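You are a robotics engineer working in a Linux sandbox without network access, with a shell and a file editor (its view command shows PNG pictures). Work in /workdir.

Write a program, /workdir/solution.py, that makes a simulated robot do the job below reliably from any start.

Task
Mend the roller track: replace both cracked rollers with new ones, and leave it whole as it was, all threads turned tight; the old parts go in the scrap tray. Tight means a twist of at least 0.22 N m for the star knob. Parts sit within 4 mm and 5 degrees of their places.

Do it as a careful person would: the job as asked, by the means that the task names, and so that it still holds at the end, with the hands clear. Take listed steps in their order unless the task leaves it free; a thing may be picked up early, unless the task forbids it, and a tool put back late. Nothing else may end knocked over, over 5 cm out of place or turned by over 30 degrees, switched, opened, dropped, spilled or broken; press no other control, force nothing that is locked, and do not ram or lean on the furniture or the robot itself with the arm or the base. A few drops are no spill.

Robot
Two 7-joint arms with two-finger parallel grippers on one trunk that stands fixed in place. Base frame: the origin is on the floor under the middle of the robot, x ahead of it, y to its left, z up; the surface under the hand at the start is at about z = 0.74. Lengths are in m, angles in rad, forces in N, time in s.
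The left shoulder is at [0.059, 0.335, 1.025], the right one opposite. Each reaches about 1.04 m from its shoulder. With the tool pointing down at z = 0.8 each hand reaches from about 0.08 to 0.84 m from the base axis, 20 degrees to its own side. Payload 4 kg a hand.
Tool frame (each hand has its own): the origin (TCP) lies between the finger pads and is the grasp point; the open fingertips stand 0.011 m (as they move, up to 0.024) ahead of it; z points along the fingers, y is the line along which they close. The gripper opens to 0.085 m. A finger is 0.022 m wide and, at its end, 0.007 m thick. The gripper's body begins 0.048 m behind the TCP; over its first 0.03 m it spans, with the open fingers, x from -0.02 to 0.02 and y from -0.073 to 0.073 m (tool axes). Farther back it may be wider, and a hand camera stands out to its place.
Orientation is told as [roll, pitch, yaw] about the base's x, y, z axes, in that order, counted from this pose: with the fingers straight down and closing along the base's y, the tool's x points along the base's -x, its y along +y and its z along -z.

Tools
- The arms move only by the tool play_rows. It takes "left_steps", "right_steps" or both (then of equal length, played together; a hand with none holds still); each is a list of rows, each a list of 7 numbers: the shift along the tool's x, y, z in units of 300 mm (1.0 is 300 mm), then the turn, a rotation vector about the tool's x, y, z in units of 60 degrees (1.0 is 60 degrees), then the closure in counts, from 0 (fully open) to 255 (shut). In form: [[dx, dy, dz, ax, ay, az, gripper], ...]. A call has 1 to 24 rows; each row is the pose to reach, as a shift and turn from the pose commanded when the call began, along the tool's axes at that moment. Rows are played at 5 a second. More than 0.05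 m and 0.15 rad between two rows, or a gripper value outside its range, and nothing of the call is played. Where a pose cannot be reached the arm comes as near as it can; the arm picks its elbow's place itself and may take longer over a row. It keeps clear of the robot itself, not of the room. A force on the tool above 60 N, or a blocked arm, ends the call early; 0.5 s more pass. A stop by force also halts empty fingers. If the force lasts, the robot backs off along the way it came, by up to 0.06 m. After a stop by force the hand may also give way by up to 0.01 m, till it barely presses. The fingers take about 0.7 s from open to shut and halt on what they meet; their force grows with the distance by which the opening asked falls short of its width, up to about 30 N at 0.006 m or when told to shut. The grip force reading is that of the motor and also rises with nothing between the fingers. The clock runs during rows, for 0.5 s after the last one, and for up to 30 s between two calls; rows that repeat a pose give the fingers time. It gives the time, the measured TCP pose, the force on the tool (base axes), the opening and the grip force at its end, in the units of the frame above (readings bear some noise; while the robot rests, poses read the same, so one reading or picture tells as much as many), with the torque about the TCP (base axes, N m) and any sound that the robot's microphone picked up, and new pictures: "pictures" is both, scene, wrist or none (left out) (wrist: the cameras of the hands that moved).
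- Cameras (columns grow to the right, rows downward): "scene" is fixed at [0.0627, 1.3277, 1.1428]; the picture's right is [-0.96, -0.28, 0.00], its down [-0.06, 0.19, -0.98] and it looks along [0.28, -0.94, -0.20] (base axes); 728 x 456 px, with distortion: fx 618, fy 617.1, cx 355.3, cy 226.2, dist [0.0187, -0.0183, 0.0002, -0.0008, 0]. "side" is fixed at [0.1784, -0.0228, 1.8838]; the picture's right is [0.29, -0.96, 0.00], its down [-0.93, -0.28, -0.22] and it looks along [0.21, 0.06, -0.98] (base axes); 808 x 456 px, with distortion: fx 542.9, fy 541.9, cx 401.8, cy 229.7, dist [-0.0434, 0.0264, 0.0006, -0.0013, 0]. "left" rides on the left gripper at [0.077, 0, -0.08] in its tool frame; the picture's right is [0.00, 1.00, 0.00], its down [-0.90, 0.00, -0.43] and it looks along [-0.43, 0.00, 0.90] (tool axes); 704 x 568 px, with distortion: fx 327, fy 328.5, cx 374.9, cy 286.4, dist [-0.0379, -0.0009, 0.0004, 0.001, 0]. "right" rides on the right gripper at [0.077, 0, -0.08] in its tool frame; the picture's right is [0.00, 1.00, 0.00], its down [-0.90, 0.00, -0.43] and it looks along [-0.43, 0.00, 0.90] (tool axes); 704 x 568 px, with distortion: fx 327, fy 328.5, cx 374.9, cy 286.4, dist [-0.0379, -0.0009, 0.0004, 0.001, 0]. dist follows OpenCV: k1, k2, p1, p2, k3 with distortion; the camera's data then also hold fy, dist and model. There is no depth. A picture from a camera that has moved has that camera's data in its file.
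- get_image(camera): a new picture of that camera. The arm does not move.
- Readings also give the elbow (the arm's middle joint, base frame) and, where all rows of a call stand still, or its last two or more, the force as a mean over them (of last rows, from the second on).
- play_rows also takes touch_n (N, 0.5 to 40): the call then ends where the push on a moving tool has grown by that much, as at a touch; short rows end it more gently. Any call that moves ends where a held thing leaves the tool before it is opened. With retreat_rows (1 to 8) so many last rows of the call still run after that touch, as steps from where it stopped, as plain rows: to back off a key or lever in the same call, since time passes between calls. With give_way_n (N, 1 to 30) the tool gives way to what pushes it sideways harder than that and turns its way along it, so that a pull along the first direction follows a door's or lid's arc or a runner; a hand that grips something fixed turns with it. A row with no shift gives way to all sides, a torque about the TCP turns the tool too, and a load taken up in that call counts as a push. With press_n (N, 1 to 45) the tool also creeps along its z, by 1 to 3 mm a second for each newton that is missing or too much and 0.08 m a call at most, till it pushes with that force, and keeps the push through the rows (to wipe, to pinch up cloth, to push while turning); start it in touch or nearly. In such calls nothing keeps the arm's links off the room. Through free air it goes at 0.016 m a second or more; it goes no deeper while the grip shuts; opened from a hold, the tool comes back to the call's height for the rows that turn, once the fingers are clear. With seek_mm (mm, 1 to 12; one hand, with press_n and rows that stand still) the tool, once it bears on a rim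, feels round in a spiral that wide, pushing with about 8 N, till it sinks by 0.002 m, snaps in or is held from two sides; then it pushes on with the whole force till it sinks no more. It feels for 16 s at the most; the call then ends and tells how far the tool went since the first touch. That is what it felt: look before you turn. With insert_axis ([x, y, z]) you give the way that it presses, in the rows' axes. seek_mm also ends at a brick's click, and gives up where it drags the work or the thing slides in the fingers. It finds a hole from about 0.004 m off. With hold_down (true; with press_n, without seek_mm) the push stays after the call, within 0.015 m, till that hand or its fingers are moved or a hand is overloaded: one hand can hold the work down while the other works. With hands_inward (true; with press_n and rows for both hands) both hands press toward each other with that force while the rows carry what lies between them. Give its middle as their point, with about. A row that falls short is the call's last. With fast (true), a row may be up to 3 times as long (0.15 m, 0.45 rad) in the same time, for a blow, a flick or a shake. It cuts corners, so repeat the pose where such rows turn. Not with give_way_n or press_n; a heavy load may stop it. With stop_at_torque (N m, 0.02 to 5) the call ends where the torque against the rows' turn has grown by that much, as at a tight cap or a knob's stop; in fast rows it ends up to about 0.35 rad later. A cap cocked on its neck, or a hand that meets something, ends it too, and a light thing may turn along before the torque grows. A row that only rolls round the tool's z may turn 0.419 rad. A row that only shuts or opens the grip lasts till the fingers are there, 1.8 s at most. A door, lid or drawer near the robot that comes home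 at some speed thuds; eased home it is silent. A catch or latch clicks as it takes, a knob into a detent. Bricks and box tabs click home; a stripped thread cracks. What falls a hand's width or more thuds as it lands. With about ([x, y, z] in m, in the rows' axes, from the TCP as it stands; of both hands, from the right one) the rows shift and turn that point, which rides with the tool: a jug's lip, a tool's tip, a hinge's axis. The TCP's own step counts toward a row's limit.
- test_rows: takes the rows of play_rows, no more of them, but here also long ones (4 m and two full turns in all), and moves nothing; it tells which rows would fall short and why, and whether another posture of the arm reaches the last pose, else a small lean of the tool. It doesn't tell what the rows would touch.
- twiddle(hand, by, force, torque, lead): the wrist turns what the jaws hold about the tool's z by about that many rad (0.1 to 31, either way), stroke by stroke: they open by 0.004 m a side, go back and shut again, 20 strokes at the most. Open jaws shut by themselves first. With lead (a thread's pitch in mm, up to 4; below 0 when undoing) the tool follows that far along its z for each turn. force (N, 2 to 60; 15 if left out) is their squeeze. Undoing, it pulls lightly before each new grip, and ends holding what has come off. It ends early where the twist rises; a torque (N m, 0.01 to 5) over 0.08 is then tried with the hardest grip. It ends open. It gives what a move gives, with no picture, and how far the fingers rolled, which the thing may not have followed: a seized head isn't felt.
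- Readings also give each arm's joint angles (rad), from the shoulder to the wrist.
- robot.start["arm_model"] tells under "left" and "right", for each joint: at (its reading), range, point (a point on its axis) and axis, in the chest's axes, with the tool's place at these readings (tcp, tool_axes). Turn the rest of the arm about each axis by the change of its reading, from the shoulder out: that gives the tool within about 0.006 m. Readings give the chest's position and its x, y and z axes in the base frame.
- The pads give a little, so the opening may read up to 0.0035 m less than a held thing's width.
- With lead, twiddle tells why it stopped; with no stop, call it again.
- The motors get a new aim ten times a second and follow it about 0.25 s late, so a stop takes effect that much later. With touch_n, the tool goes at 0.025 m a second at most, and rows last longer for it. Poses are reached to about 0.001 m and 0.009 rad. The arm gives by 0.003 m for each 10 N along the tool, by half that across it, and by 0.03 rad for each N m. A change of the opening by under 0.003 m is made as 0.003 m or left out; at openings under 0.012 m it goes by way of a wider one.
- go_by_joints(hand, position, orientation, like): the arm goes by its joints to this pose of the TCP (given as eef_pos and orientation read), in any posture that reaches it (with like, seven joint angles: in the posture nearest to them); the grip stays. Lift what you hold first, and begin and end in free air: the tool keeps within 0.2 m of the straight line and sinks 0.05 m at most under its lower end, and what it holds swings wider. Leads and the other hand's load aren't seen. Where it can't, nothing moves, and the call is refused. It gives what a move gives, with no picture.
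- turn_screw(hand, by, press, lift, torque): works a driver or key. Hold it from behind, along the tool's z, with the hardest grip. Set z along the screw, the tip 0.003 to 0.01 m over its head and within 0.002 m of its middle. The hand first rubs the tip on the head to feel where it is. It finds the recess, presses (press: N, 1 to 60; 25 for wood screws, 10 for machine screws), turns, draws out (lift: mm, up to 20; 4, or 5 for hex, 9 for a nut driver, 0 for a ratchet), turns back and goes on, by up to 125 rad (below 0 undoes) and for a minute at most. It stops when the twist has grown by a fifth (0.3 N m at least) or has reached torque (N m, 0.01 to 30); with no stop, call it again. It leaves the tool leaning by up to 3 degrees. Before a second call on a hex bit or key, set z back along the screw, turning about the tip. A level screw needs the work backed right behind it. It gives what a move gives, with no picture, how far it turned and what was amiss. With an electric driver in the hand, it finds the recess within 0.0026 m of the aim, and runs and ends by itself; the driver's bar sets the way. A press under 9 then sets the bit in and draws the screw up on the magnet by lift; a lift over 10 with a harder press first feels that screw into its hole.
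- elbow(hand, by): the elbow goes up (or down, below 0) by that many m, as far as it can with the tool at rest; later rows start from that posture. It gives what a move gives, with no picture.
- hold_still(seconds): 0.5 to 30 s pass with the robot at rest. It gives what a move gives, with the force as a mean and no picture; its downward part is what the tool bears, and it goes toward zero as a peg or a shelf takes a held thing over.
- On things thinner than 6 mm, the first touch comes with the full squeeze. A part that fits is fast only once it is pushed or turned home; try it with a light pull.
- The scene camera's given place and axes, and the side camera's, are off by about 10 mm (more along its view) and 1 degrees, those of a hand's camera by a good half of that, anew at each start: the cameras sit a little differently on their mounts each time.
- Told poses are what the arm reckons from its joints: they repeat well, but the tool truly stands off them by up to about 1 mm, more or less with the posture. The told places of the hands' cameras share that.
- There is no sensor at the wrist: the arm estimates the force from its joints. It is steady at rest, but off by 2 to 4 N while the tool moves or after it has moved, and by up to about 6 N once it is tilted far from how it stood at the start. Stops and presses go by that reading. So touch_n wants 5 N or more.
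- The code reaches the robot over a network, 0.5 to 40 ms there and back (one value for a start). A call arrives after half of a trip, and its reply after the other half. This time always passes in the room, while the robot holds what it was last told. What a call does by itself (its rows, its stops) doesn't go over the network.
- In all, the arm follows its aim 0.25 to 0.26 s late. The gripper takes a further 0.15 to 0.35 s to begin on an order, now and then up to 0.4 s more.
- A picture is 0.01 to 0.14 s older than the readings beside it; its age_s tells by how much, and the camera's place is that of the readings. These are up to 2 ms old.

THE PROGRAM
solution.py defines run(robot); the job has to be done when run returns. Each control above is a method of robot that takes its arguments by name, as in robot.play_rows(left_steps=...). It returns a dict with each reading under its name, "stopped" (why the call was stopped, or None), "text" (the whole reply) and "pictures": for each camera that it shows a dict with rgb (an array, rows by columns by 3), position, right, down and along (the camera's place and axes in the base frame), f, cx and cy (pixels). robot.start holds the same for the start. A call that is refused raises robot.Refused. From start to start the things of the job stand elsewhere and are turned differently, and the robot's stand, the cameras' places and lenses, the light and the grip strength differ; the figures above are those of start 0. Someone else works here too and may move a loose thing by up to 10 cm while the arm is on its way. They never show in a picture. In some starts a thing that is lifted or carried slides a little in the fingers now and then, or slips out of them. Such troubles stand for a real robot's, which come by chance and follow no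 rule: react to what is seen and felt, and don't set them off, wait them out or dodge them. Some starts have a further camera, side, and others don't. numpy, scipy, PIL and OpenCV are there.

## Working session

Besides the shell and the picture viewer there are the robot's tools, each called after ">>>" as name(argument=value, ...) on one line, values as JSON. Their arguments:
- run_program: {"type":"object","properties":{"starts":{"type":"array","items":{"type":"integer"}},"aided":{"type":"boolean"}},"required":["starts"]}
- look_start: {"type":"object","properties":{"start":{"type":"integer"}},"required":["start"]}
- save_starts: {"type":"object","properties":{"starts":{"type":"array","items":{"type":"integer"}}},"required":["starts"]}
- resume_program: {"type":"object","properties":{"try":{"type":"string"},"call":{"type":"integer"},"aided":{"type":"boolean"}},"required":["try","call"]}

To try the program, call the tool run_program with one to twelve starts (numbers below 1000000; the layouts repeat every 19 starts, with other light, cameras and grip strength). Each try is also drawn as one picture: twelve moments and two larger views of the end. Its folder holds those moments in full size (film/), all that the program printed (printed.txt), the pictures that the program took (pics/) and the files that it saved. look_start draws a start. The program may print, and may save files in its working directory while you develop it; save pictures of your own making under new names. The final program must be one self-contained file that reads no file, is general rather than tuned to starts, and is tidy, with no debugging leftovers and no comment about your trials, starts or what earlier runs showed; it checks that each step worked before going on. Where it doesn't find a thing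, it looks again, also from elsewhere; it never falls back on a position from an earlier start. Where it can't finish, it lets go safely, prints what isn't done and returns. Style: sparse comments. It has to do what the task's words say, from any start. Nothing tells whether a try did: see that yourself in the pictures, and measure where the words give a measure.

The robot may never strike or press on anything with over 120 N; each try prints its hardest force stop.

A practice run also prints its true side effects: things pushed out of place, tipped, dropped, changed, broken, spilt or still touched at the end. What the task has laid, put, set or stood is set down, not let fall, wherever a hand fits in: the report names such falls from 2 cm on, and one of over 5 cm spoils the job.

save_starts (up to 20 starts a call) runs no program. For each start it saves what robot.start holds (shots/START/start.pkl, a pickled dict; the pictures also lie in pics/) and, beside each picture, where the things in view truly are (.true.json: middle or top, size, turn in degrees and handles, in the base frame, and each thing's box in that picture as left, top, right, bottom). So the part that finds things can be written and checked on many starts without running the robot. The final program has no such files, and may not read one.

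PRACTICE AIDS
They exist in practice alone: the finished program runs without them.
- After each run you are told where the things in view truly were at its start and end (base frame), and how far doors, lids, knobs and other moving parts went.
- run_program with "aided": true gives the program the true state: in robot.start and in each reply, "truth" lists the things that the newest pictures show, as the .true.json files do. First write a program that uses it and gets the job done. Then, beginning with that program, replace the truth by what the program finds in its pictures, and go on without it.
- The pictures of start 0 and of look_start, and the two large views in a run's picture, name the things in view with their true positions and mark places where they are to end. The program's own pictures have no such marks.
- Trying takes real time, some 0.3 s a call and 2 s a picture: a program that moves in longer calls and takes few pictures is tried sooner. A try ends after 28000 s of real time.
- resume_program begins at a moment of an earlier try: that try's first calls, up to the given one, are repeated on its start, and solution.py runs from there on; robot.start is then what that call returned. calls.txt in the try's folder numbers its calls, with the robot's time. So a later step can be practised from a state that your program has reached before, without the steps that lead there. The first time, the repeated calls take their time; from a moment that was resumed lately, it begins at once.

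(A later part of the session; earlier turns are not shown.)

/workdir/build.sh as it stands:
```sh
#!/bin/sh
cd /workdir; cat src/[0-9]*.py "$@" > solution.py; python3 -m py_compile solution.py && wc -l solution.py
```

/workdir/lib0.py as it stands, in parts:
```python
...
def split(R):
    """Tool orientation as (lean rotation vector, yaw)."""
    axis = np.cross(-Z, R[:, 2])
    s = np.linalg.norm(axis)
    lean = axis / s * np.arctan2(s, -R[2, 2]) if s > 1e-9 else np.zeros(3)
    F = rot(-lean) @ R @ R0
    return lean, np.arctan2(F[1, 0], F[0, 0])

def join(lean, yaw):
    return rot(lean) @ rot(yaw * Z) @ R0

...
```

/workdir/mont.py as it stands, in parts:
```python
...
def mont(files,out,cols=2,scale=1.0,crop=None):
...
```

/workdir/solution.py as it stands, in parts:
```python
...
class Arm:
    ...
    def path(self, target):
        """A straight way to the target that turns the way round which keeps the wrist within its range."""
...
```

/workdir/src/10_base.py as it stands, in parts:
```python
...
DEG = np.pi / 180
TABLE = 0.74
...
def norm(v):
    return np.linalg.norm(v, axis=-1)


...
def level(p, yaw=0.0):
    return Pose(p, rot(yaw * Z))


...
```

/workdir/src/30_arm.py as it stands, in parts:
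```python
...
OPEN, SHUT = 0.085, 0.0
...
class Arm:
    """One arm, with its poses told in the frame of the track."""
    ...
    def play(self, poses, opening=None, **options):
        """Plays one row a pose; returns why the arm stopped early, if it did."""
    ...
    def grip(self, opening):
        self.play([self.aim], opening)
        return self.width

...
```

>>> run_program(starts=[1000,1001,1002,1003,1004,1005,1006,1007,1008,1009], aided=false)

```text
start 1000: the program ran to its end; ended at 1284 s after 831 calls; force stops 0; side effects: none; picture: runs/039_start1000/film.png
truly, at the start (base frame, m): roller middle [0.495, 0.21, 0.782], turned -90.0 degrees; roller middle [0.477, 0.503, 0.755], turned -81.0 degrees; roller middle [0.495, 0.106, 0.782], turned -90.0 degrees; roller middle [0.495, 0.054, 0.782], turned -90.0 degrees; roller middle [0.544, 0.3, 0.766], turned -78.0 degrees; roller middle [0.495, -0.05, 0.782], turned -90.0 degrees; guide rail middle [0.395, 0.08, 0.805], turned -90.0 degrees; guide rail middle [0.595, 0.08, 0.805], turned -90.0 degrees; star knob middle [0.395, 0.08, 0.832], turned -90.0 degrees; star knob middle [0.595, 0.08, 0.832], turned -90.0 degrees; cracked roller middle [0.495, 0.158, 0.782], turned -90.0 degrees; cracked roller middle [0.495, 0.002, 0.782], turned -90.0 degrees; track scrap top [0.495, -0.23, 0.744], turned -90.0 degrees; scrap tray middle [0.495, -0.23, 0.757], turned -90.0 degrees; roller cradle middle [0.537, 0.331, 0.756], turned -78.0 degrees
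truly, at the end (base frame, m): roller middle [0.495, 0.21, 0.782], turned -90.0 degrees; roller middle [0.496, 0.157, 0.782], turned -90.0 degrees; roller middle [0.495, 0.106, 0.782], turned -90.0 degrees; roller middle [0.495, 0.054, 0.782], turned -90.0 degrees; roller middle [0.495, 0.002, 0.782], turned -90.0 degrees; roller middle [0.495, -0.05, 0.782], turned -90.0 degrees; guide rail middle [0.395, 0.08, 0.805], turned -90.0 degrees; guide rail middle [0.595, 0.08, 0.805], turned -90.0 degrees; star knob middle [0.395, 0.08, 0.832], turned 92.0 degrees; star knob middle [0.595, 0.08, 0.832], turned 75.0 degrees; cracked roller middle [0.495, -0.205, 0.759], turned -90.0 degrees; cracked roller middle [0.495, -0.253, 0.759], turned -90.0 degrees; track scrap top [0.495, -0.23, 0.744], turned -90.0 degrees; scrap tray middle [0.495, -0.23, 0.757], turned -90.0 degrees; roller cradle middle [0.537, 0.331, 0.756], turned -78.0 degrees

start 1001: the program ran to its end; ended at 1291 s after 829 calls; force stops 0; side effects: none; picture: runs/039_start1001/film.png
truly, at the start (base frame, m): roller middle [0.495, 0.16, 0.782], turned -90.0 degrees; roller middle [0.389, 0.406, 0.755], turned 58.0 degrees; roller middle [0.495, 0.056, 0.782], turned -90.0 degrees; roller middle [0.495, 0.004, 0.782], turned -90.0 degrees; roller middle [0.422, 0.258, 0.766], turned -93.0 degrees; roller middle [0.495, -0.1, 0.782], turned -90.0 degrees; guide rail middle [0.395, 0.03, 0.805], turned -90.0 degrees; guide rail middle [0.595, 0.03, 0.805], turned -90.0 degrees; star knob middle [0.395, 0.03, 0.832], turned -90.0 degrees; star knob middle [0.595, 0.03, 0.832], turned -90.0 degrees; cracked roller middle [0.495, 0.108, 0.782], turned -90.0 degrees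; cracked roller middle [0.495, -0.048, 0.782], turned -90.0 degrees; track scrap top [0.495, -0.28, 0.744], turned -90.0 degrees; scrap tray middle [0.495, -0.28, 0.757], turned -90.0 degrees; roller cradle middle [0.424, 0.29, 0.756], turned -93.0 degrees; leaflet middle [0.801, -0.048, 0.873], turned -88.0 degrees
truly, at the end (base frame, m): roller middle [0.495, 0.16, 0.782], turned -90.0 degrees; roller middle [0.495, 0.108, 0.782], turned 90.0 degrees; roller middle [0.495, 0.056, 0.782], turned -90.0 degrees; roller middle [0.495, 0.004, 0.782], turned -90.0 degrees; roller middle [0.496, -0.047, 0.782], turned -90.0 degrees; roller middle [0.495, -0.1, 0.782], turned -90.0 degrees; guide rail middle [0.395, 0.03, 0.805], turned -90.0 degrees; guide rail middle [0.595, 0.031, 0.805], turned -90.0 degrees; star knob middle [0.395, 0.03, 0.832], turned 84.0 degrees; star knob middle [0.595, 0.03, 0.832], turned 75.0 degrees; cracked roller middle [0.495, -0.304, 0.759], turned -90.0 degrees; cracked roller middle [0.496, -0.258, 0.759], turned -90.0 degrees; track scrap top [0.495, -0.28, 0.744], turned -90.0 degrees; scrap tray middle [0.495, -0.28, 0.757], turned -90.0 degrees; roller cradle middle [0.424, 0.29, 0.756], turned -93.0 degrees

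start 1002: the program ran to its end; ended at 1342 s after 877 calls; force stops 0; side effects: none; picture: runs/039_start1002/film.png
truly, at the start (base frame, m): roller middle [0.395, 0.21, 0.782], turned -90.0 degrees; roller middle [0.262, 0.302, 0.755], turned -78.0 degrees; roller middle [0.395, 0.106, 0.782], turned -90.0 degrees; roller middle [0.395, 0.054, 0.782], turned -90.0 degrees; roller middle [0.32, 0.365, 0.766], turned -87.0 degrees; roller middle [0.395, -0.05, 0.782], turned -90.0 degrees; guide rail middle [0.295, 0.08, 0.805], turned -90.0 degrees; guide rail middle [0.495, 0.08, 0.805], turned -90.0 degrees; star knob middle [0.295, 0.08, 0.832], turned -90.0 degrees; star knob middle [0.495, 0.08, 0.832], turned -90.0 degrees; cracked roller middle [0.395, 0.158, 0.782], turned -90.0 degrees; cracked roller middle [0.395, 0.002, 0.782], turned -90.0 degrees; track scrap top [0.395, -0.23, 0.744], turned -90.0 degrees; scrap tray middle [0.395, -0.23, 0.757], turned -90.0 degrees; roller cradle middle [0.318, 0.397, 0.756], turned -87.0 degrees; leaflet middle [0.685, 0.154, 0.873], turned -85.0 degrees
truly, at the end (base frame, m): roller middle [0.395, 0.21, 0.782], turned -90.0 degrees; roller middle [0.395, 0.158, 0.782], turned -90.0 degrees; roller middle [0.395, 0.106, 0.782], turned -90.0 degrees; roller middle [0.395, 0.054, 0.782], turned -90.0 degrees; roller middle [0.394, 0.002, 0.782], turned -90.0 degrees; roller middle [0.395, -0.05, 0.782], turned -90.0 degrees; guide rail middle [0.295, 0.08, 0.805], turned -90.0 degrees; guide rail middle [0.495, 0.079, 0.805], turned -90.0 degrees; star knob middle [0.295, 0.08, 0.832], turned 85.0 degrees; star knob middle [0.495, 0.08, 0.832], turned 92.0 degrees; cracked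 roller middle [0.396, -0.253, 0.759], turned -90.0 degrees; cracked roller middle [0.396, -0.205, 0.759], turned -90.0 degrees; track scrap top [0.395, -0.23, 0.744], turned -90.0 degrees; scrap tray middle [0.395, -0.23, 0.757], turned -90.0 degrees; roller cradle middle [0.317, 0.391, 0.756], turned -84.0 degrees

start 1003: the program ran to its end; ended at 1360 s after 864 calls; force stops 0; side effects: none; picture: runs/039_start1003/film.png
truly, at the start (base frame, m): roller middle [0.495, 0.06, 0.782], turned -90.0 degrees; roller middle [0.392, 0.306, 0.755], turned 85.0 degrees; roller middle [0.495, -0.044, 0.782], turned -90.0 degrees; roller middle [0.495, -0.096, 0.782], turned -90.0 degrees; roller middle [0.416, 0.173, 0.766], turned -108.0 degrees; roller middle [0.495, -0.2, 0.782], turned -90.0 degrees; guide rail middle [0.395, -0.07, 0.805], turned -90.0 degrees; guide rail middle [0.595, -0.07, 0.805], turned -90.0 degrees; star knob middle [0.395, -0.07, 0.832], turned -90.0 degrees; star knob middle [0.595, -0.07, 0.832], turned -90.0 degrees; cracked roller middle [0.495, 0.008, 0.782], turned -90.0 degrees; cracked roller middle [0.495, -0.148, 0.782], turned -90.0 degrees; track scrap top [0.495, -0.38, 0.744], turned -90.0 degrees; scrap tray middle [0.495, -0.38, 0.757], turned -90.0 degrees; roller cradle middle [0.427, 0.203, 0.756], turned -108.0 degrees; leaflet middle [0.842, -0.014, 0.873], turned -84.0 degrees
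truly, at the end (base frame, m): roller middle [0.495, 0.06, 0.782], turned -90.0 degrees; roller middle [0.494, 0.008, 0.782], turned 90.0 degrees; roller middle [0.495, -0.044, 0.782], turned -90.0 degrees; roller middle [0.495, -0.096, 0.782], turned -90.0 degrees; roller middle [0.496, -0.148, 0.782], turned -90.0 degrees; roller middle [0.495, -0.2, 0.782], turned -90.0 degrees; guide rail middle [0.396, -0.07, 0.805], turned -90.0 degrees; guide rail middle [0.596, -0.07, 0.805], turned -90.0 degrees; star knob middle [0.395, -0.07, 0.832], turned 80.0 degrees; star knob middle [0.595, -0.07, 0.832], turned -107.0 degrees; cracked roller middle [0.495, -0.356, 0.759], turned -90.0 degrees; cracked roller middle [0.495, -0.405, 0.759], turned -90.0 degrees; track scrap top [0.495, -0.38, 0.744], turned -90.0 degrees; scrap tray middle [0.495, -0.38, 0.757], turned -90.0 degrees; roller cradle middle [0.427, 0.203, 0.756], turned -108.0 degrees

start 1004: the program ran to its end; ended at 1799 s after 1170 calls; force stops 0; side effects: none; picture: runs/039_start1004/film.png
truly, at the start (base frame, m): roller middle [0.645, 0.16, 0.782], turned -90.0 degrees; roller middle [0.643, 0.333, 0.76], turned 8.0 degrees; roller middle [0.645, 0.056, 0.782], turned -90.0 degrees; roller middle [0.645, 0.004, 0.782], turned -90.0 degrees; roller middle [0.785, 0.238, 0.755], turned 179.0 degrees; roller middle [0.645, -0.1, 0.782], turned -90.0 degrees; guide rail middle [0.545, 0.03, 0.805], turned -90.0 degrees; guide rail middle [0.745, 0.03, 0.805], turned -90.0 degrees; star knob middle [0.545, 0.03, 0.832], turned -90.0 degrees; star knob middle [0.745, 0.03, 0.832], turned -90.0 degrees; cracked roller middle [0.645, 0.108, 0.782], turned -90.0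 degrees; cracked roller middle [0.645, -0.048, 0.782], turned -90.0 degrees; track scrap top [0.645, -0.28, 0.744], turned -90.0 degrees; scrap tray middle [0.645, -0.28, 0.757], turned -90.0 degrees; roller cradle middle [0.615, 0.33, 0.756], turned -88.0 degrees
truly, at the end (base frame, m): roller middle [0.645, 0.16, 0.782], turned -90.0 degrees; roller middle [0.645, -0.048, 0.782], turned 90.0 degrees; roller middle [0.645, 0.056, 0.782], turned -90.0 degrees; roller middle [0.645, 0.004, 0.782], turned -90.0 degrees; roller middle [0.645, 0.109, 0.782], turned -90.0 degrees; roller middle [0.645, -0.1, 0.782], turned -90.0 degrees; guide rail middle [0.545, 0.031, 0.805], turned -90.0 degrees; guide rail middle [0.746, 0.031, 0.805], turned -90.0 degrees; star knob middle [0.545, 0.03, 0.832], turned -103.0 degrees; star knob middle [0.745, 0.03, 0.832], turned -82.0 degrees; cracked roller middle [0.646, -0.255, 0.759], turned -90.0 degrees; cracked roller middle [0.646, -0.305, 0.759], turned -90.0 degrees; track scrap top [0.645, -0.28, 0.744], turned -90.0 degrees; roller cradle middle [0.615, 0.33, 0.756], turned -88.0 degrees; scrap tray middle [0.645, -0.28, 0.757], turned -90.0 degrees

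start 1005: the program ran to its end; ended at 1223 s after 820 calls; force stops 0; side effects: none; picture: runs/039_start1005/film.png
truly, at the start (base frame, m): roller middle [0.395, 0.11, 0.782], turned -90.0 degrees; roller middle [0.488, 0.375, 0.76], turned -51.0 degrees; roller middle [0.395, 0.006, 0.782], turned -90.0 degrees; roller middle [0.395, -0.046, 0.782], turned -90.0 degrees; roller middle [0.499, 0.235, 0.758], turned -99.0 degrees; roller middle [0.395, -0.15, 0.782], turned -90.0 degrees; guide rail middle [0.295, -0.02, 0.805], turned -90.0 degrees; guide rail middle [0.495, -0.02, 0.805], turned -90.0 degrees; star knob middle [0.295, -0.02, 0.832], turned -90.0 degrees; star knob middle [0.495, -0.02, 0.832], turned -90.0 degrees; cracked roller middle [0.395, 0.058, 0.782], turned -90.0 degrees; cracked roller middle [0.395, -0.098, 0.782], turned -90.0 degrees; track scrap top [0.395, -0.33, 0.744], turned -90.0 degrees; scrap tray middle [0.395, -0.33, 0.757], turned -90.0 degrees; roller cradle middle [0.466, 0.312, 0.756], turned -77.0 degrees; leaflet middle [0.694, -0.042, 0.873], turned -88.0 degrees
truly, at the end (base frame, m): roller middle [0.395, 0.11, 0.782], turned -90.0 degrees; roller middle [0.395, -0.098, 0.782], turned -90.0 degrees; roller middle [0.395, 0.006, 0.782], turned -90.0 degrees; roller middle [0.395, -0.046, 0.782], turned -90.0 degrees; roller middle [0.394, 0.059, 0.782], turned -90.0 degrees; roller middle [0.395, -0.15, 0.782], turned -90.0 degrees; guide rail middle [0.295, -0.019, 0.805], turned -90.0 degrees; guide rail middle [0.495, -0.02, 0.805], turned -90.0 degrees; star knob middle [0.295, -0.02, 0.832], turned 96.0 degrees; star knob middle [0.495, -0.02, 0.832], turned -96.0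 degrees; cracked roller middle [0.406, -0.306, 0.759], turned -90.0 degrees; cracked roller middle [0.407, -0.356, 0.759], turned -90.0 degrees; track scrap top [0.395, -0.33, 0.744], turned -90.0 degrees; roller cradle middle [0.466, 0.312, 0.756], turned -77.0 degrees; scrap tray middle [0.395, -0.33, 0.757], turned -90.0 degrees

start 1006: the program ran to its end; ended at 1342 s after 880 calls; force stops 0; side effects: none; picture: runs/039_start1006/film.png
truly, at the start (base frame, m): roller middle [0.395, 0.16, 0.782], turned -90.0 degrees; roller middle [0.46, 0.32, 0.766], turned -88.0 degrees; roller middle [0.395, 0.056, 0.782], turned -90.0 degrees; roller middle [0.395, 0.004, 0.782], turned -90.0 degrees; roller middle [0.432, 0.427, 0.755], turned 81.0 degrees; roller middle [0.395, -0.1, 0.782], turned -90.0 degrees; guide rail middle [0.295, 0.03, 0.805], turned -90.0 degrees; guide rail middle [0.495, 0.03, 0.805], turned -90.0 degrees; star knob middle [0.295, 0.03, 0.832], turned -90.0 degrees; star knob middle [0.495, 0.03, 0.832], turned -90.0 degrees; cracked roller middle [0.395, 0.108, 0.782], turned -90.0 degrees; cracked roller middle [0.395, -0.048, 0.782], turned -90.0 degrees; track scrap top [0.395, -0.28, 0.744], turned -90.0 degrees; roller cradle middle [0.461, 0.288, 0.756], turned -88.0 degrees; scrap tray middle [0.395, -0.28, 0.757], turned -90.0 degrees; leaflet middle [0.719, 0.107, 0.873], turned -79.0 degrees
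truly, at the end (base frame, m): roller middle [0.395, 0.16, 0.782], turned -90.0 degrees; roller middle [0.395, -0.047, 0.782], turned -90.0 degrees; roller middle [0.395, 0.056, 0.782], turned -90.0 degrees; roller middle [0.395, 0.004, 0.782], turned -90.0 degrees; roller middle [0.395, 0.108, 0.782], turned 90.0 degrees; roller middle [0.395, -0.1, 0.782], turned -90.0 degrees; guide rail middle [0.295, 0.03, 0.805], turned -90.0 degrees; guide rail middle [0.495, 0.03, 0.805], turned -90.0 degrees; star knob middle [0.295, 0.03, 0.832], turned 92.0 degrees; star knob middle [0.495, 0.03, 0.832], turned 80.0 degrees; cracked roller middle [0.406, -0.303, 0.759], turned -90.0 degrees; cracked roller middle [0.407, -0.256, 0.759], turned -90.0 degrees; track scrap top [0.395, -0.28, 0.744], turned -90.0 degrees; scrap tray middle [0.395, -0.28, 0.757], turned -90.0 degrees; roller cradle middle [0.461, 0.288, 0.756], turned -88.0 degrees

start 1007: the program ran to its end; ended at 1287 s after 840 calls; force stops 0; side effects: none; picture: runs/039_start1007/film.png
truly, at the start (base frame, m): roller middle [0.445, 0.11, 0.782], turned -90.0 degrees; roller middle [0.461, 0.444, 0.758], turned 135.0 degrees; roller middle [0.445, 0.006, 0.782], turned -90.0 degrees; roller middle [0.445, -0.046, 0.782], turned -90.0 degrees; roller middle [0.426, 0.294, 0.766], turned -115.0 degrees; roller middle [0.445, -0.15, 0.782], turned -90.0 degrees; guide rail middle [0.345, -0.02, 0.805], turned -90.0 degrees; guide rail middle [0.545, -0.02, 0.805], turned -90.0 degrees; star knob middle [0.345, -0.02, 0.832], turned -90.0 degrees; star knob middle [0.545, -0.02, 0.832], turned -90.0 degrees; cracked roller middle [0.445, 0.058, 0.782], turned -90.0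 degrees; cracked roller middle [0.445, -0.098, 0.782], turned -90.0 degrees; track scrap top [0.445, -0.33, 0.744], turned -90.0 degrees; scrap tray middle [0.445, -0.33, 0.757], turned -90.0 degrees; roller cradle middle [0.44, 0.324, 0.756], turned -115.0 degrees; leaflet middle [0.782, -0.058, 0.873], turned -96.0 degrees
truly, at the end (base frame, m): roller middle [0.445, 0.11, 0.782], turned -90.0 degrees; roller middle [0.446, 0.058, 0.782], turned 90.0 degrees; roller middle [0.445, 0.006, 0.782], turned -90.0 degrees; roller middle [0.445, -0.046, 0.782], turned -90.0 degrees; roller middle [0.444, -0.098, 0.782], turned -90.0 degrees; roller middle [0.445, -0.15, 0.782], turned -90.0 degrees; guide rail middle [0.345, -0.02, 0.805], turned -90.0 degrees; guide rail middle [0.545, -0.019, 0.805], turned -90.0 degrees; star knob middle [0.345, -0.02, 0.832], turned 91.0 degrees; star knob middle [0.545, -0.02, 0.832], turned 73.0 degrees; cracked roller middle [0.445, -0.305, 0.759], turned -90.0 degrees; cracked roller middle [0.446, -0.354, 0.759], turned -90.0 degrees; track scrap top [0.445, -0.33, 0.744], turned -90.0 degrees; roller cradle middle [0.44, 0.323, 0.756], turned -115.0 degrees; scrap tray middle [0.445, -0.33, 0.757], turned -90.0 degrees

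start 1008: the program ran to its end; ended at 1246 s after 820 calls; force stops 0; side effects: none; picture: runs/039_start1008/film.png
truly, at the start (base frame, m): roller middle [0.395, 0.11, 0.782], turned -90.0 degrees; roller middle [0.39, 0.407, 0.755], turned 56.0 degrees; roller middle [0.395, 0.006, 0.782], turned -90.0 degrees; roller middle [0.395, -0.046, 0.782], turned -90.0 degrees; roller middle [0.376, 0.246, 0.766], turned -91.0 degrees; roller middle [0.395, -0.15, 0.782], turned -90.0 degrees; guide rail middle [0.295, -0.02, 0.805], turned -90.0 degrees; guide rail middle [0.495, -0.02, 0.805], turned -90.0 degrees; star knob middle [0.295, -0.02, 0.832], turned -90.0 degrees; star knob middle [0.495, -0.02, 0.832], turned -90.0 degrees; cracked roller middle [0.395, 0.058, 0.782], turned -90.0 degrees; cracked roller middle [0.395, -0.098, 0.782], turned -90.0 degrees; track scrap top [0.395, -0.33, 0.744], turned -90.0 degrees; leaflet middle [0.721, -0.105, 0.873], turned -80.0 degrees; scrap tray middle [0.395, -0.33, 0.757], turned -90.0 degrees; roller cradle middle [0.377, 0.278, 0.756], turned -91.0 degrees
truly, at the end (base frame, m): roller middle [0.395, 0.11, 0.782], turned -90.0 degrees; roller middle [0.394, 0.058, 0.782], turned 90.0 degrees; roller middle [0.395, 0.006, 0.782], turned -90.0 degrees; roller middle [0.395, -0.046, 0.782], turned -90.0 degrees; roller middle [0.395, -0.098, 0.782], turned -90.0 degrees; roller middle [0.395, -0.15, 0.782], turned -90.0 degrees; guide rail middle [0.295, -0.02, 0.805], turned -90.0 degrees; guide rail middle [0.495, -0.02, 0.805], turned -90.0 degrees; star knob middle [0.295, -0.02, 0.832], turned 93.0 degrees; star knob middle [0.495, -0.02, 0.832], turned -104.0 degrees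; cracked roller middle [0.407, -0.305, 0.759], turned -90.0 degrees; cracked roller middle [0.407, -0.354, 0.759], turned -90.0 degrees; track scrap top [0.395, -0.33, 0.744], turned -90.0 degrees; scrap tray middle [0.395, -0.33, 0.757], turned -90.0 degrees; roller cradle middle [0.377, 0.278, 0.756], turned -91.0 degrees

start 1009: the program ran to its end; ended at 1275 s after 836 calls; force stops 0; side effects: none; picture: runs/039_start1009/film.png
truly, at the start (base frame, m): roller middle [0.395, 0.16, 0.782], turned -90.0 degrees; roller middle [0.439, 0.429, 0.758], turned -40.0 degrees; roller middle [0.395, 0.056, 0.782], turned -90.0 degrees; roller middle [0.395, 0.004, 0.782], turned -90.0 degrees; roller middle [0.436, 0.237, 0.755], turned 83.0 degrees; roller middle [0.395, -0.1, 0.782], turned -90.0 degrees; guide rail middle [0.295, 0.03, 0.805], turned -90.0 degrees; guide rail middle [0.495, 0.03, 0.805], turned -90.0 degrees; star knob middle [0.295, 0.03, 0.832], turned -90.0 degrees; star knob middle [0.495, 0.03, 0.832], turned -90.0 degrees; cracked roller middle [0.395, 0.108, 0.782], turned -90.0 degrees; cracked roller middle [0.395, -0.048, 0.782], turned -90.0 degrees; track scrap top [0.395, -0.28, 0.744], turned -90.0 degrees; roller cradle middle [0.456, 0.318, 0.756], turned -93.0 degrees; scrap tray middle [0.395, -0.28, 0.757], turned -90.0 degrees; leaflet middle [0.679, -0.032, 0.873], turned -99.0 degrees
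truly, at the end (base frame, m): roller middle [0.395, 0.16, 0.782], turned -90.0 degrees; roller middle [0.395, -0.048, 0.782], turned -90.0 degrees; roller middle [0.395, 0.056, 0.782], turned -90.0 degrees; roller middle [0.395, 0.004, 0.782], turned -90.0 degrees; roller middle [0.394, 0.108, 0.782], turned 90.0 degrees; roller middle [0.395, -0.1, 0.782], turned -90.0 degrees; guide rail middle [0.295, 0.03, 0.805], turned -90.0 degrees; guide rail middle [0.495, 0.03, 0.805], turned -90.0 degrees; star knob middle [0.295, 0.03, 0.832], turned 100.0 degrees; star knob middle [0.495, 0.03, 0.832], turned 80.0 degrees; cracked roller middle [0.408, -0.304, 0.759], turned -90.0 degrees; cracked roller middle [0.395, -0.255, 0.759], turned -90.0 degrees; track scrap top [0.395, -0.28, 0.744], turned -90.0 degrees; scrap tray middle [0.395, -0.28, 0.757], turned -90.0 degrees; roller cradle middle [0.456, 0.318, 0.756], turned -93.0 degrees
```

```bash
cd /workdir; md5sum solution.py final_v1.py; for d in runs/039_*; do echo $d "printed: [$(cat $d/printed.txt)]" "pics $(ls $d/pics/*.png | wc -l)" "holds $(grep -c hold_still $d/calls.txt)" "joints $(grep -c go_by $d/calls.txt)"; done; grep -n hold_still runs/039_*/calls.txt; ls runs/039_start1004 runs/039_start1004/film; ls runs/039_start1004/pics | head -4
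```

```text
950a66eb699d9b9f2b18f53955b15c30  solution.py
950a66eb699d9b9f2b18f53955b15c30  final_v1.py
runs/039_start1000 printed: [] pics 120 holds 0 joints 0
runs/039_start1001 printed: [] pics 120 holds 0 joints 0
runs/039_start1002 printed: [] pics 121 holds 0 joints 0
runs/039_start1003 printed: [] pics 123 holds 0 joints 0
runs/039_start1004 printed: [] pics 127 holds 1 joints 0
runs/039_start1005 printed: [] pics 120 holds 0 joints 0
runs/039_start1006 printed: [] pics 129 holds 0 joints 0
runs/039_start1007 printed: [] pics 118 holds 0 joints 0
runs/039_start1008 printed: [] pics 120 holds 0 joints 0
runs/039_start1009 printed: [] pics 120 holds 0 joints 0
runs/039_start1004/calls.txt:436:436 696.6 s hold_still
runs/039_start1004:
calls.txt
film
film.png
pics
printed.txt
solution.py

runs/039_start1004/film:
00_0s.png
01_44s.png
02_93s.png
03_172s.png
04_273s.png
05_423s.png
06_620s.png
07_770s.png
08_947s.png
09_1232s.png
10_1520s.png
11_1799s.png
000_left.json
000_left.png
000_right.json
000_right.png
```

View /workdir/runs/039_start1004/film.png

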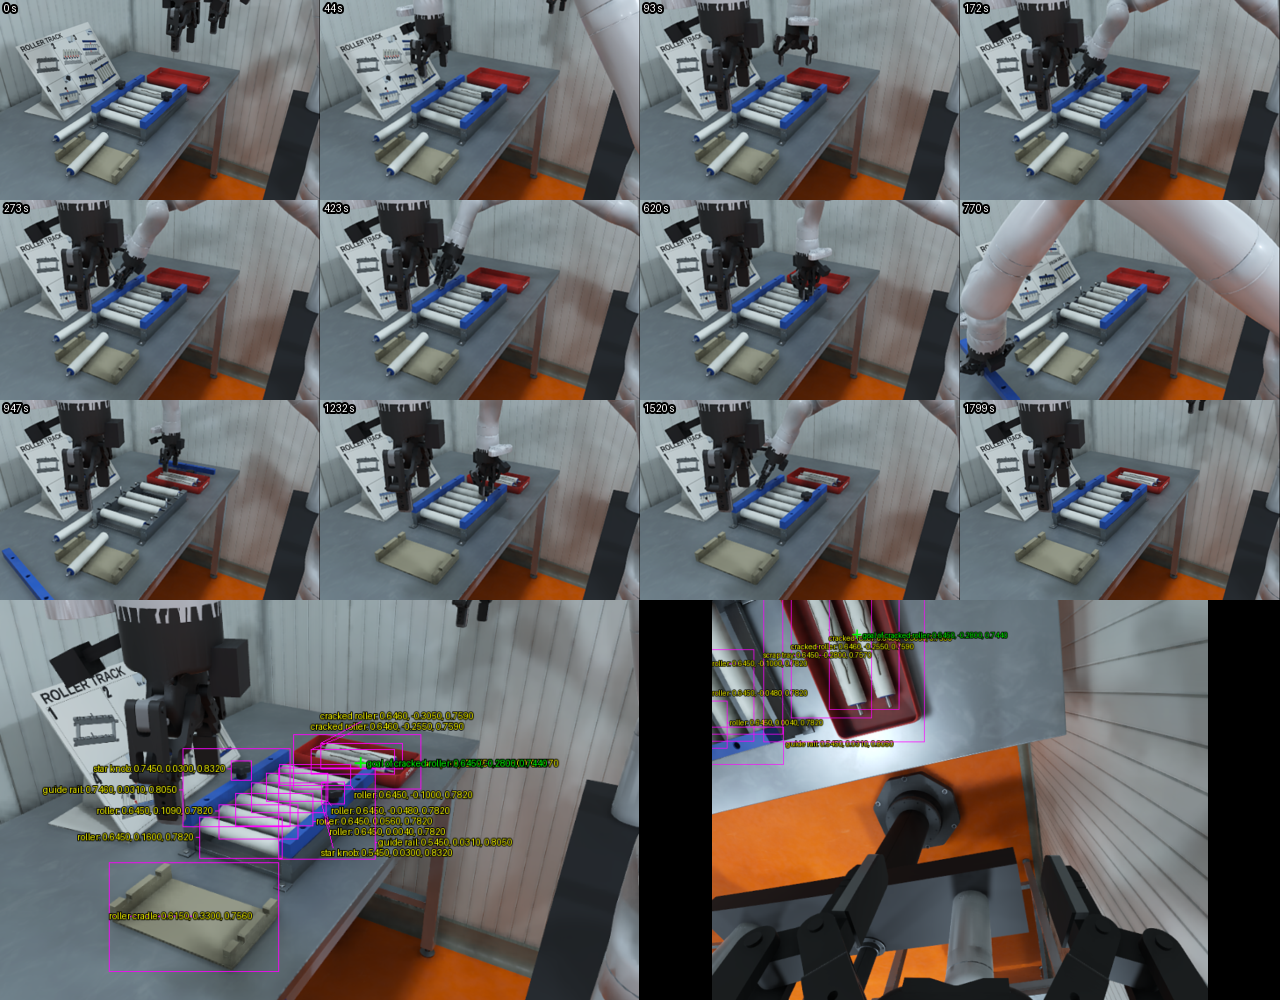

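```bash
cd /workdir && grep get_image runs/039_start1004/calls.txt | awk '$2>480 && $2<760 {printf "%s:%s ", $1, $2}'; echo; ls runs/039_start1004/pics/*.png | sed -n 30,48p | xargs -n1 basename | tr '\n' ' '; echo; for s in 1004 1009; do echo == $s; tail -32 runs/039_start$s/calls.txt | awk '{printf "%s:%s:%s ", $1,$2,substr($4,1,1)}'; echo; done; cat mont.py
```

```text
313:484.7 316:487.5 319:490.8 322:493.4 327:501.3 389:634.8 400:648.8 403:651.4 408:661.0 411:663.9 414:669.4 417:671.9 420:676.3 439:700.9 442:703.9 447:719.8 450:722.3 456:737.8 459:740.4 462:742.9 465:745.5 468:750.1 471:752.5 474:757.1 
116_right.png 119_right.png 122_right.png 1235_right.png 1238_right.png 344_right.png 357_right.png 360_right.png 363_right.png 366_right.png 372_right.png 438_right.png 449_right.png 452_right.png 458_left.png 461_left.png 464_left.png 467_left.png 470_left.png 
== 1004
1139:1745.9:p 1140:1747.2:p 1141:1749.7:p 1142:1754.0:p 1143:1755.3:p 1144:1757.9:p 1145:1761.0:p 1146:1762.1:p 1147:1764.6:p 1148:1767.7:p 1149:1768.8:p 1150:1772.0:p 1151:1773.9:p 1152:1775.0:p 1153:1776.6:p 1154:1777.8:p 1155:1778.9:p 1156:1780.0:p 1157:1781.1:p 1158:1782.2:p 1159:1783.3:p 1160:1784.4:p 1161:1785.5:p 1162:1787.0:p 1163:1788.3:p 1164:1790.5:p 1165:1791.2:p 1166:1791.2:g 1167:1793.3:p 1168:1794.0:p 1169:1794.0:g 1170:1798.9:p 
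== 1009
805:1198.8:p 806:1205.3:p 807:1207.1:p 808:1211.8:p 809:1217.5:p 810:1218.6:p 811:1223.3:p 812:1231.4:p 813:1232.5:p 814:1237.4:p 815:1242.3:p 816:1243.4:p 817:1247.2:p 818:1248.3:p 819:1249.4:p 820:1250.5:p 821:1251.6:p 822:1252.7:p 823:1253.8:p 824:1254.9:p 825:1256.0:p 826:1257.3:p 827:1258.6:p 828:1261.5:p 829:1264.6:e 830:1266.9:p 831:1267.6:p 832:1267.7:g 833:1269.8:p 834:1270.5:p 835:1270.5:g 836:1275.1:p 
import sys
from PIL import Image, ImageDraw
def mont(files,out,cols=2,scale=1.0,crop=None):
    ims=[]
    for f in files:
        im=Image.open(f).convert('RGB')
        if crop: im=im.crop(crop)
        im=im.resize((int(im.width*scale),int(im.height*scale)),Image.LANCZOS)
        ImageDraw.Draw(im).text((3,3),f.split('/')[-1],fill=(255,255,0)); ims.append(im)
    w=max(i.width for i in ims);h=max(i.height for i in ims)
    W=Image.new('RGB',(w*cols,h*((len(ims)+cols-1)//cols)))
    for i,im in enumerate(ims): W.paste(im,(i%cols*w,i//cols*h))
    W.save(out)
if __name__=='__main__':
    a=sys.argv[1:]
    crop=None
    if a[2]!='-': crop=tuple(map(int,a[2].split(',')))
    mont(a[3:],'/workdir/pics/t.png',int(a[0]),float(a[1]),crop)
```

```bash
cd /workdir && P=runs/039_start1004/pics; python3 mont.py 4 0.5 - $P/438_right.png $P/449_right.png $P/452_right.png $P/458_left.png $P/461_left.png $P/464_left.png $P/467_left.png $P/470_left.png; ls $P/*.png | xargs -n1 basename | sort -n | sed -n 28,46p | tr '\n' ' '; sed -n 420,447p runs/039_start1004/calls.txt | awk '{printf "%s:%s:%s ", $1,$2,substr($4,1,1)}'
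cat > x_twist.py <<'E'

def run(robot):
    arms = [Arm(robot, s) for s in ('left', 'right')]
    arm = min(arms, key=lambda a: a.width)
    knob = min((np.array(k) - TABLE * Z for k in KNOBS), key=lambda k: norm(k - arm.tcp.p))
    hold = level(knob).inv @ arm.tcp
    at = lambda deg: level(knob, deg * DEG) @ hold
    print(arm.side, 'last tightening step: Mz', arm.twist, 'width', arm.width)
    arm.grip(0.049); arm.aim = arm.tcp
    arm.play([at(6)] * 3); arm.play([at(8)] * 3); idle = arm.twist
    print('open, idle Mz', idle)
    arm.grip(SHUT); out = []
    for d in np.arange(9, 40, 1.5):
        arm.play([at(d)] * 3); out.append(round(float(arm.twist - idle), 2))
    print('undoing, Mz less idle:', out, 'width', arm.width)
KNOBS = [(0.545, 0.03, 0.832), (0.745, 0.03, 0.832)]
E
./build.sh x_twist.py
```

```text
112_right.png 116_right.png 119_right.png 122_right.png 344_right.png 357_right.png 360_right.png 363_right.png 366_right.png 372_right.png 438_right.png 449_right.png 452_right.png 458_left.png 461_left.png 464_left.png 467_left.png 470_left.png 490_left.png 420:676.3:g 421:677.3:p 422:678.2:p 423:679.1:p 424:680.0:p 425:682.3:p 426:683.2:p 427:684.1:p 428:685.1:p 429:686.0:p 430:687.6:p 431:689.6:p 432:690.3:p 433:692.1:p 434:692.8:p 435:694.1:p 436:696.6:h 437:700.1:p 438:700.9:p 439:700.9:g 440:703.2:p 441:703.9:p 442:703.9:g 443:712.6:p 444:715.8:p 445:718.3:p 446:719.8:p 447:719.8:g 1452 solution.py
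```

View /workdir/pics/t.png

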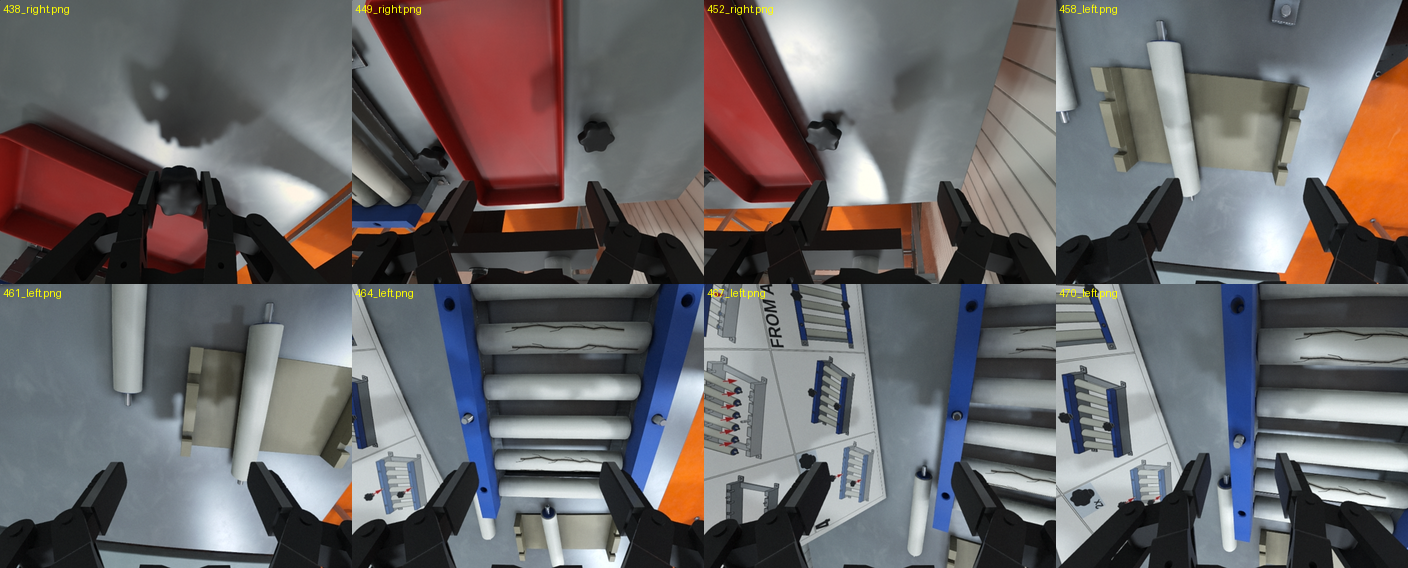

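>>> resume_program(try="039_start1004", call=1161, aided=true)

```text
start 1004: the program ran to its end; ended at 1815 s after 25 calls; force stops 0; side effects: track knob is still touched; picture: runs/040_start1004/film.png
truly, at the start (base frame, m): roller middle [0.645, 0.16, 0.782], turned -90.0 degrees; roller middle [0.643, 0.333, 0.76], turned 8.0 degrees; roller middle [0.645, 0.056, 0.782], turned -90.0 degrees; roller middle [0.645, 0.004, 0.782], turned -90.0 degrees; roller middle [0.785, 0.238, 0.755], turned 179.0 degrees; roller middle [0.645, -0.1, 0.782], turned -90.0 degrees; guide rail middle [0.545, 0.03, 0.805], turned -90.0 degrees; guide rail middle [0.745, 0.03, 0.805], turned -90.0 degrees; star knob middle [0.545, 0.03, 0.832], turned -90.0 degrees; star knob middle [0.745, 0.03, 0.832], turned -90.0 degrees; cracked roller middle [0.645, 0.108, 0.782], turned -90.0 degrees; cracked roller middle [0.645, -0.048, 0.782], turned -90.0 degrees; track scrap top [0.645, -0.28, 0.744], turned -90.0 degrees; scrap tray middle [0.645, -0.28, 0.757], turned -90.0 degrees; roller cradle middle [0.615, 0.33, 0.756], turned -88.0 degrees
truly, at the end (base frame, m): roller middle [0.645, 0.16, 0.782], turned -90.0 degrees; roller middle [0.645, -0.048, 0.782], turned 90.0 degrees; roller middle [0.645, 0.056, 0.782], turned -90.0 degrees; roller middle [0.645, 0.004, 0.782], turned -90.0 degrees; roller middle [0.645, 0.109, 0.782], turned -90.0 degrees; roller middle [0.645, -0.1, 0.782], turned -90.0 degrees; guide rail middle [0.545, 0.031, 0.805], turned -90.0 degrees; guide rail middle [0.746, 0.031, 0.805], turned -90.0 degrees; star knob middle [0.545, 0.03, 0.832], turned -103.0 degrees; star knob middle [0.745, 0.03, 0.833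], turned -48.0 degrees; cracked roller middle [0.646, -0.255, 0.759], turned -90.0 degrees; cracked roller middle [0.646, -0.305, 0.759], turned -90.0 degrees; track scrap top [0.645, -0.28, 0.744], turned -90.0 degrees; leaflet middle [0.98, 0.033, 0.873], turned -82.0 degrees; scrap tray middle [0.645, -0.28, 0.757], turned -90.0 degrees; roller cradle middle [0.615, 0.33, 0.756], turned -88.0 degrees
right last tightening step: Mz 0.5 width 0.036
open, idle Mz -0.29
undoing, Mz less idle: [-0.86, -0.29, -0.65, -0.27, -0.63, -0.56, -0.2, -0.14, -0.46, -0.39, -0.36, -0.38, -0.27, -0.13, 0.0, -0.08, 0.04, 0.05, 0.03, 0.02, -0.02] width 0.036
```

```bash
cd /workdir && cp final_v1.py solution.py && python3 - <<'E'
import glob, os
from mont import mont
def pics(s): return sorted([f for f in glob.glob(f'runs/039_start{s}/pics/*.png') if not os.path.basename(f).startswith('000')], key=lambda f: int(os.path.basename(f).split('_')[0]))
def pattern(s):
    L = [l.split() for l in open(f'runs/039_start{s}/calls.txt') if l[0].isdigit()]
    out, n = [], 0
    for l in L:
        if l[3] == 'get_image': out.append((n, float(l[1]))); n = 0
        else: n += 1
    return out
for s in (1000, 1002, 1003, 1006, 1004):
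    p = pattern(s); print(s, len(p), ' '.join(f'[{i}]{n}' if n > 3 else str(n) for i, (n, t) in enumerate(p) if i >= 22))
P = pics(1004); k = [i for i, f in enumerate(P) if '/490_' in f][0]
mont(P[k:k + 4], 'pics/t.png', 4, 0.5)
E
```

```text
1000 116 3 2 3 2 2 2 2 [29]65 [30]10 2 3 2 3 [35]68 [36]10 2 2 2 3 2 2 [43]17 [44]10 2 3 2 2 2 3 2 2 [53]17 [54]10 2 3 2 2 [59]14 [60]10 2 2 2 2 2 2 [67]13 [68]10 2 2 2 3 2 2 [75]16 [76]10 2 2 2 2 [81]16 [82]10 2 2 2 2 2 2 2 2 2 2 2 2 [95]17 [96]10 2 [98]4 2 2 [101]15 [102]10 2 3 2 2 [107]20 [108]52 2 3 2 2 [113]17 [114]53 2
1002 117 3 2 2 2 2 [27]67 [28]10 2 2 2 2 2 3 [35]67 [36]10 2 [38]4 2 2 [41]14 [42]10 2 3 2 3 2 2 [49]17 [50]10 2 2 2 2 [55]16 [56]10 2 2 2 2 2 2 [63]16 [64]10 2 2 2 3 2 2 [71]16 [72]10 2 2 2 2 [77]16 [78]10 2 2 2 2 2 2 2 2 2 3 2 2 2 2 2 2 2 [96]17 [97]10 2 [99]4 2 2 [102]17 [103]10 2 [105]4 2 2 [108]20 [109]90 2 2 2 2 [114]20 [115]50 2
1003 119 3 2 2 2 [26]4 [27]61 [28]10 2 2 2 2 [33]67 [34]10 2 3 2 3 2 2 [41]17 [42]10 2 3 2 2 2 3 2 2 [51]17 [52]10 2 2 2 2 [57]16 [58]10 2 2 2 2 2 2 [65]16 [66]10 2 2 2 3 2 2 [73]16 [74]10 2 2 2 2 [79]16 [80]10 2 3 2 3 2 2 2 2 2 3 2 2 2 2 2 2 2 [98]16 [99]10 2 [101]4 2 2 [104]17 [105]9 2 [107]4 2 2 [110]20 [111]51 2 2 2 2 [116]18 [117]76 3
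1006 125 3 2 2 2 2 [27]67 [28]10 2 2 2 2 2 3 [35]68 [36]10 2 2 2 2 2 3 2 2 [45]17 [46]10 2 3 2 3 2 2 [53]17 [54]9 2 3 2 2 [59]16 [60]10 2 2 2 2 2 2 [67]14 [68]10 2 2 2 3 2 2 [75]16 [76]10 2 2 2 2 [81]16 [82]10 2 2 2 2 2 2 2 2 2 2 2 2 [95]15 [96]10 2 [98]4 2 2 [101]17 [102]10 2 3 2 2 2 2 2 2 3 [112]17 [113]6 2 2 [116]20 [117]53 2 2 2 2 [122]20 [123]52 2
1004 123 3 2 2 2 2 [27]199 [28]11 2 2 2 [32]4 [33]61 [34]10 2 [36]4 2 2 2 2 [41]18 2 [43]4 2 [45]5 2 2 2 2 2 2 [52]10 [53]10 2 3 2 3 2 2 [60]17 [61]10 2 2 2 2 [66]16 [67]10 2 2 2 2 2 2 [74]16 [75]10 2 2 2 [79]4 2 2 [82]17 [83]10 2 3 2 2 [88]17 [89]10 2 3 2 3 2 2 2 2 2 3 2 2 [102]17 [103]10 2 [105]4 2 2 [108]17 [109]10 2 [111]4 2 2 [114]19 [115]50 2 2 2 [119]4 [120]16 [121]216 2
```

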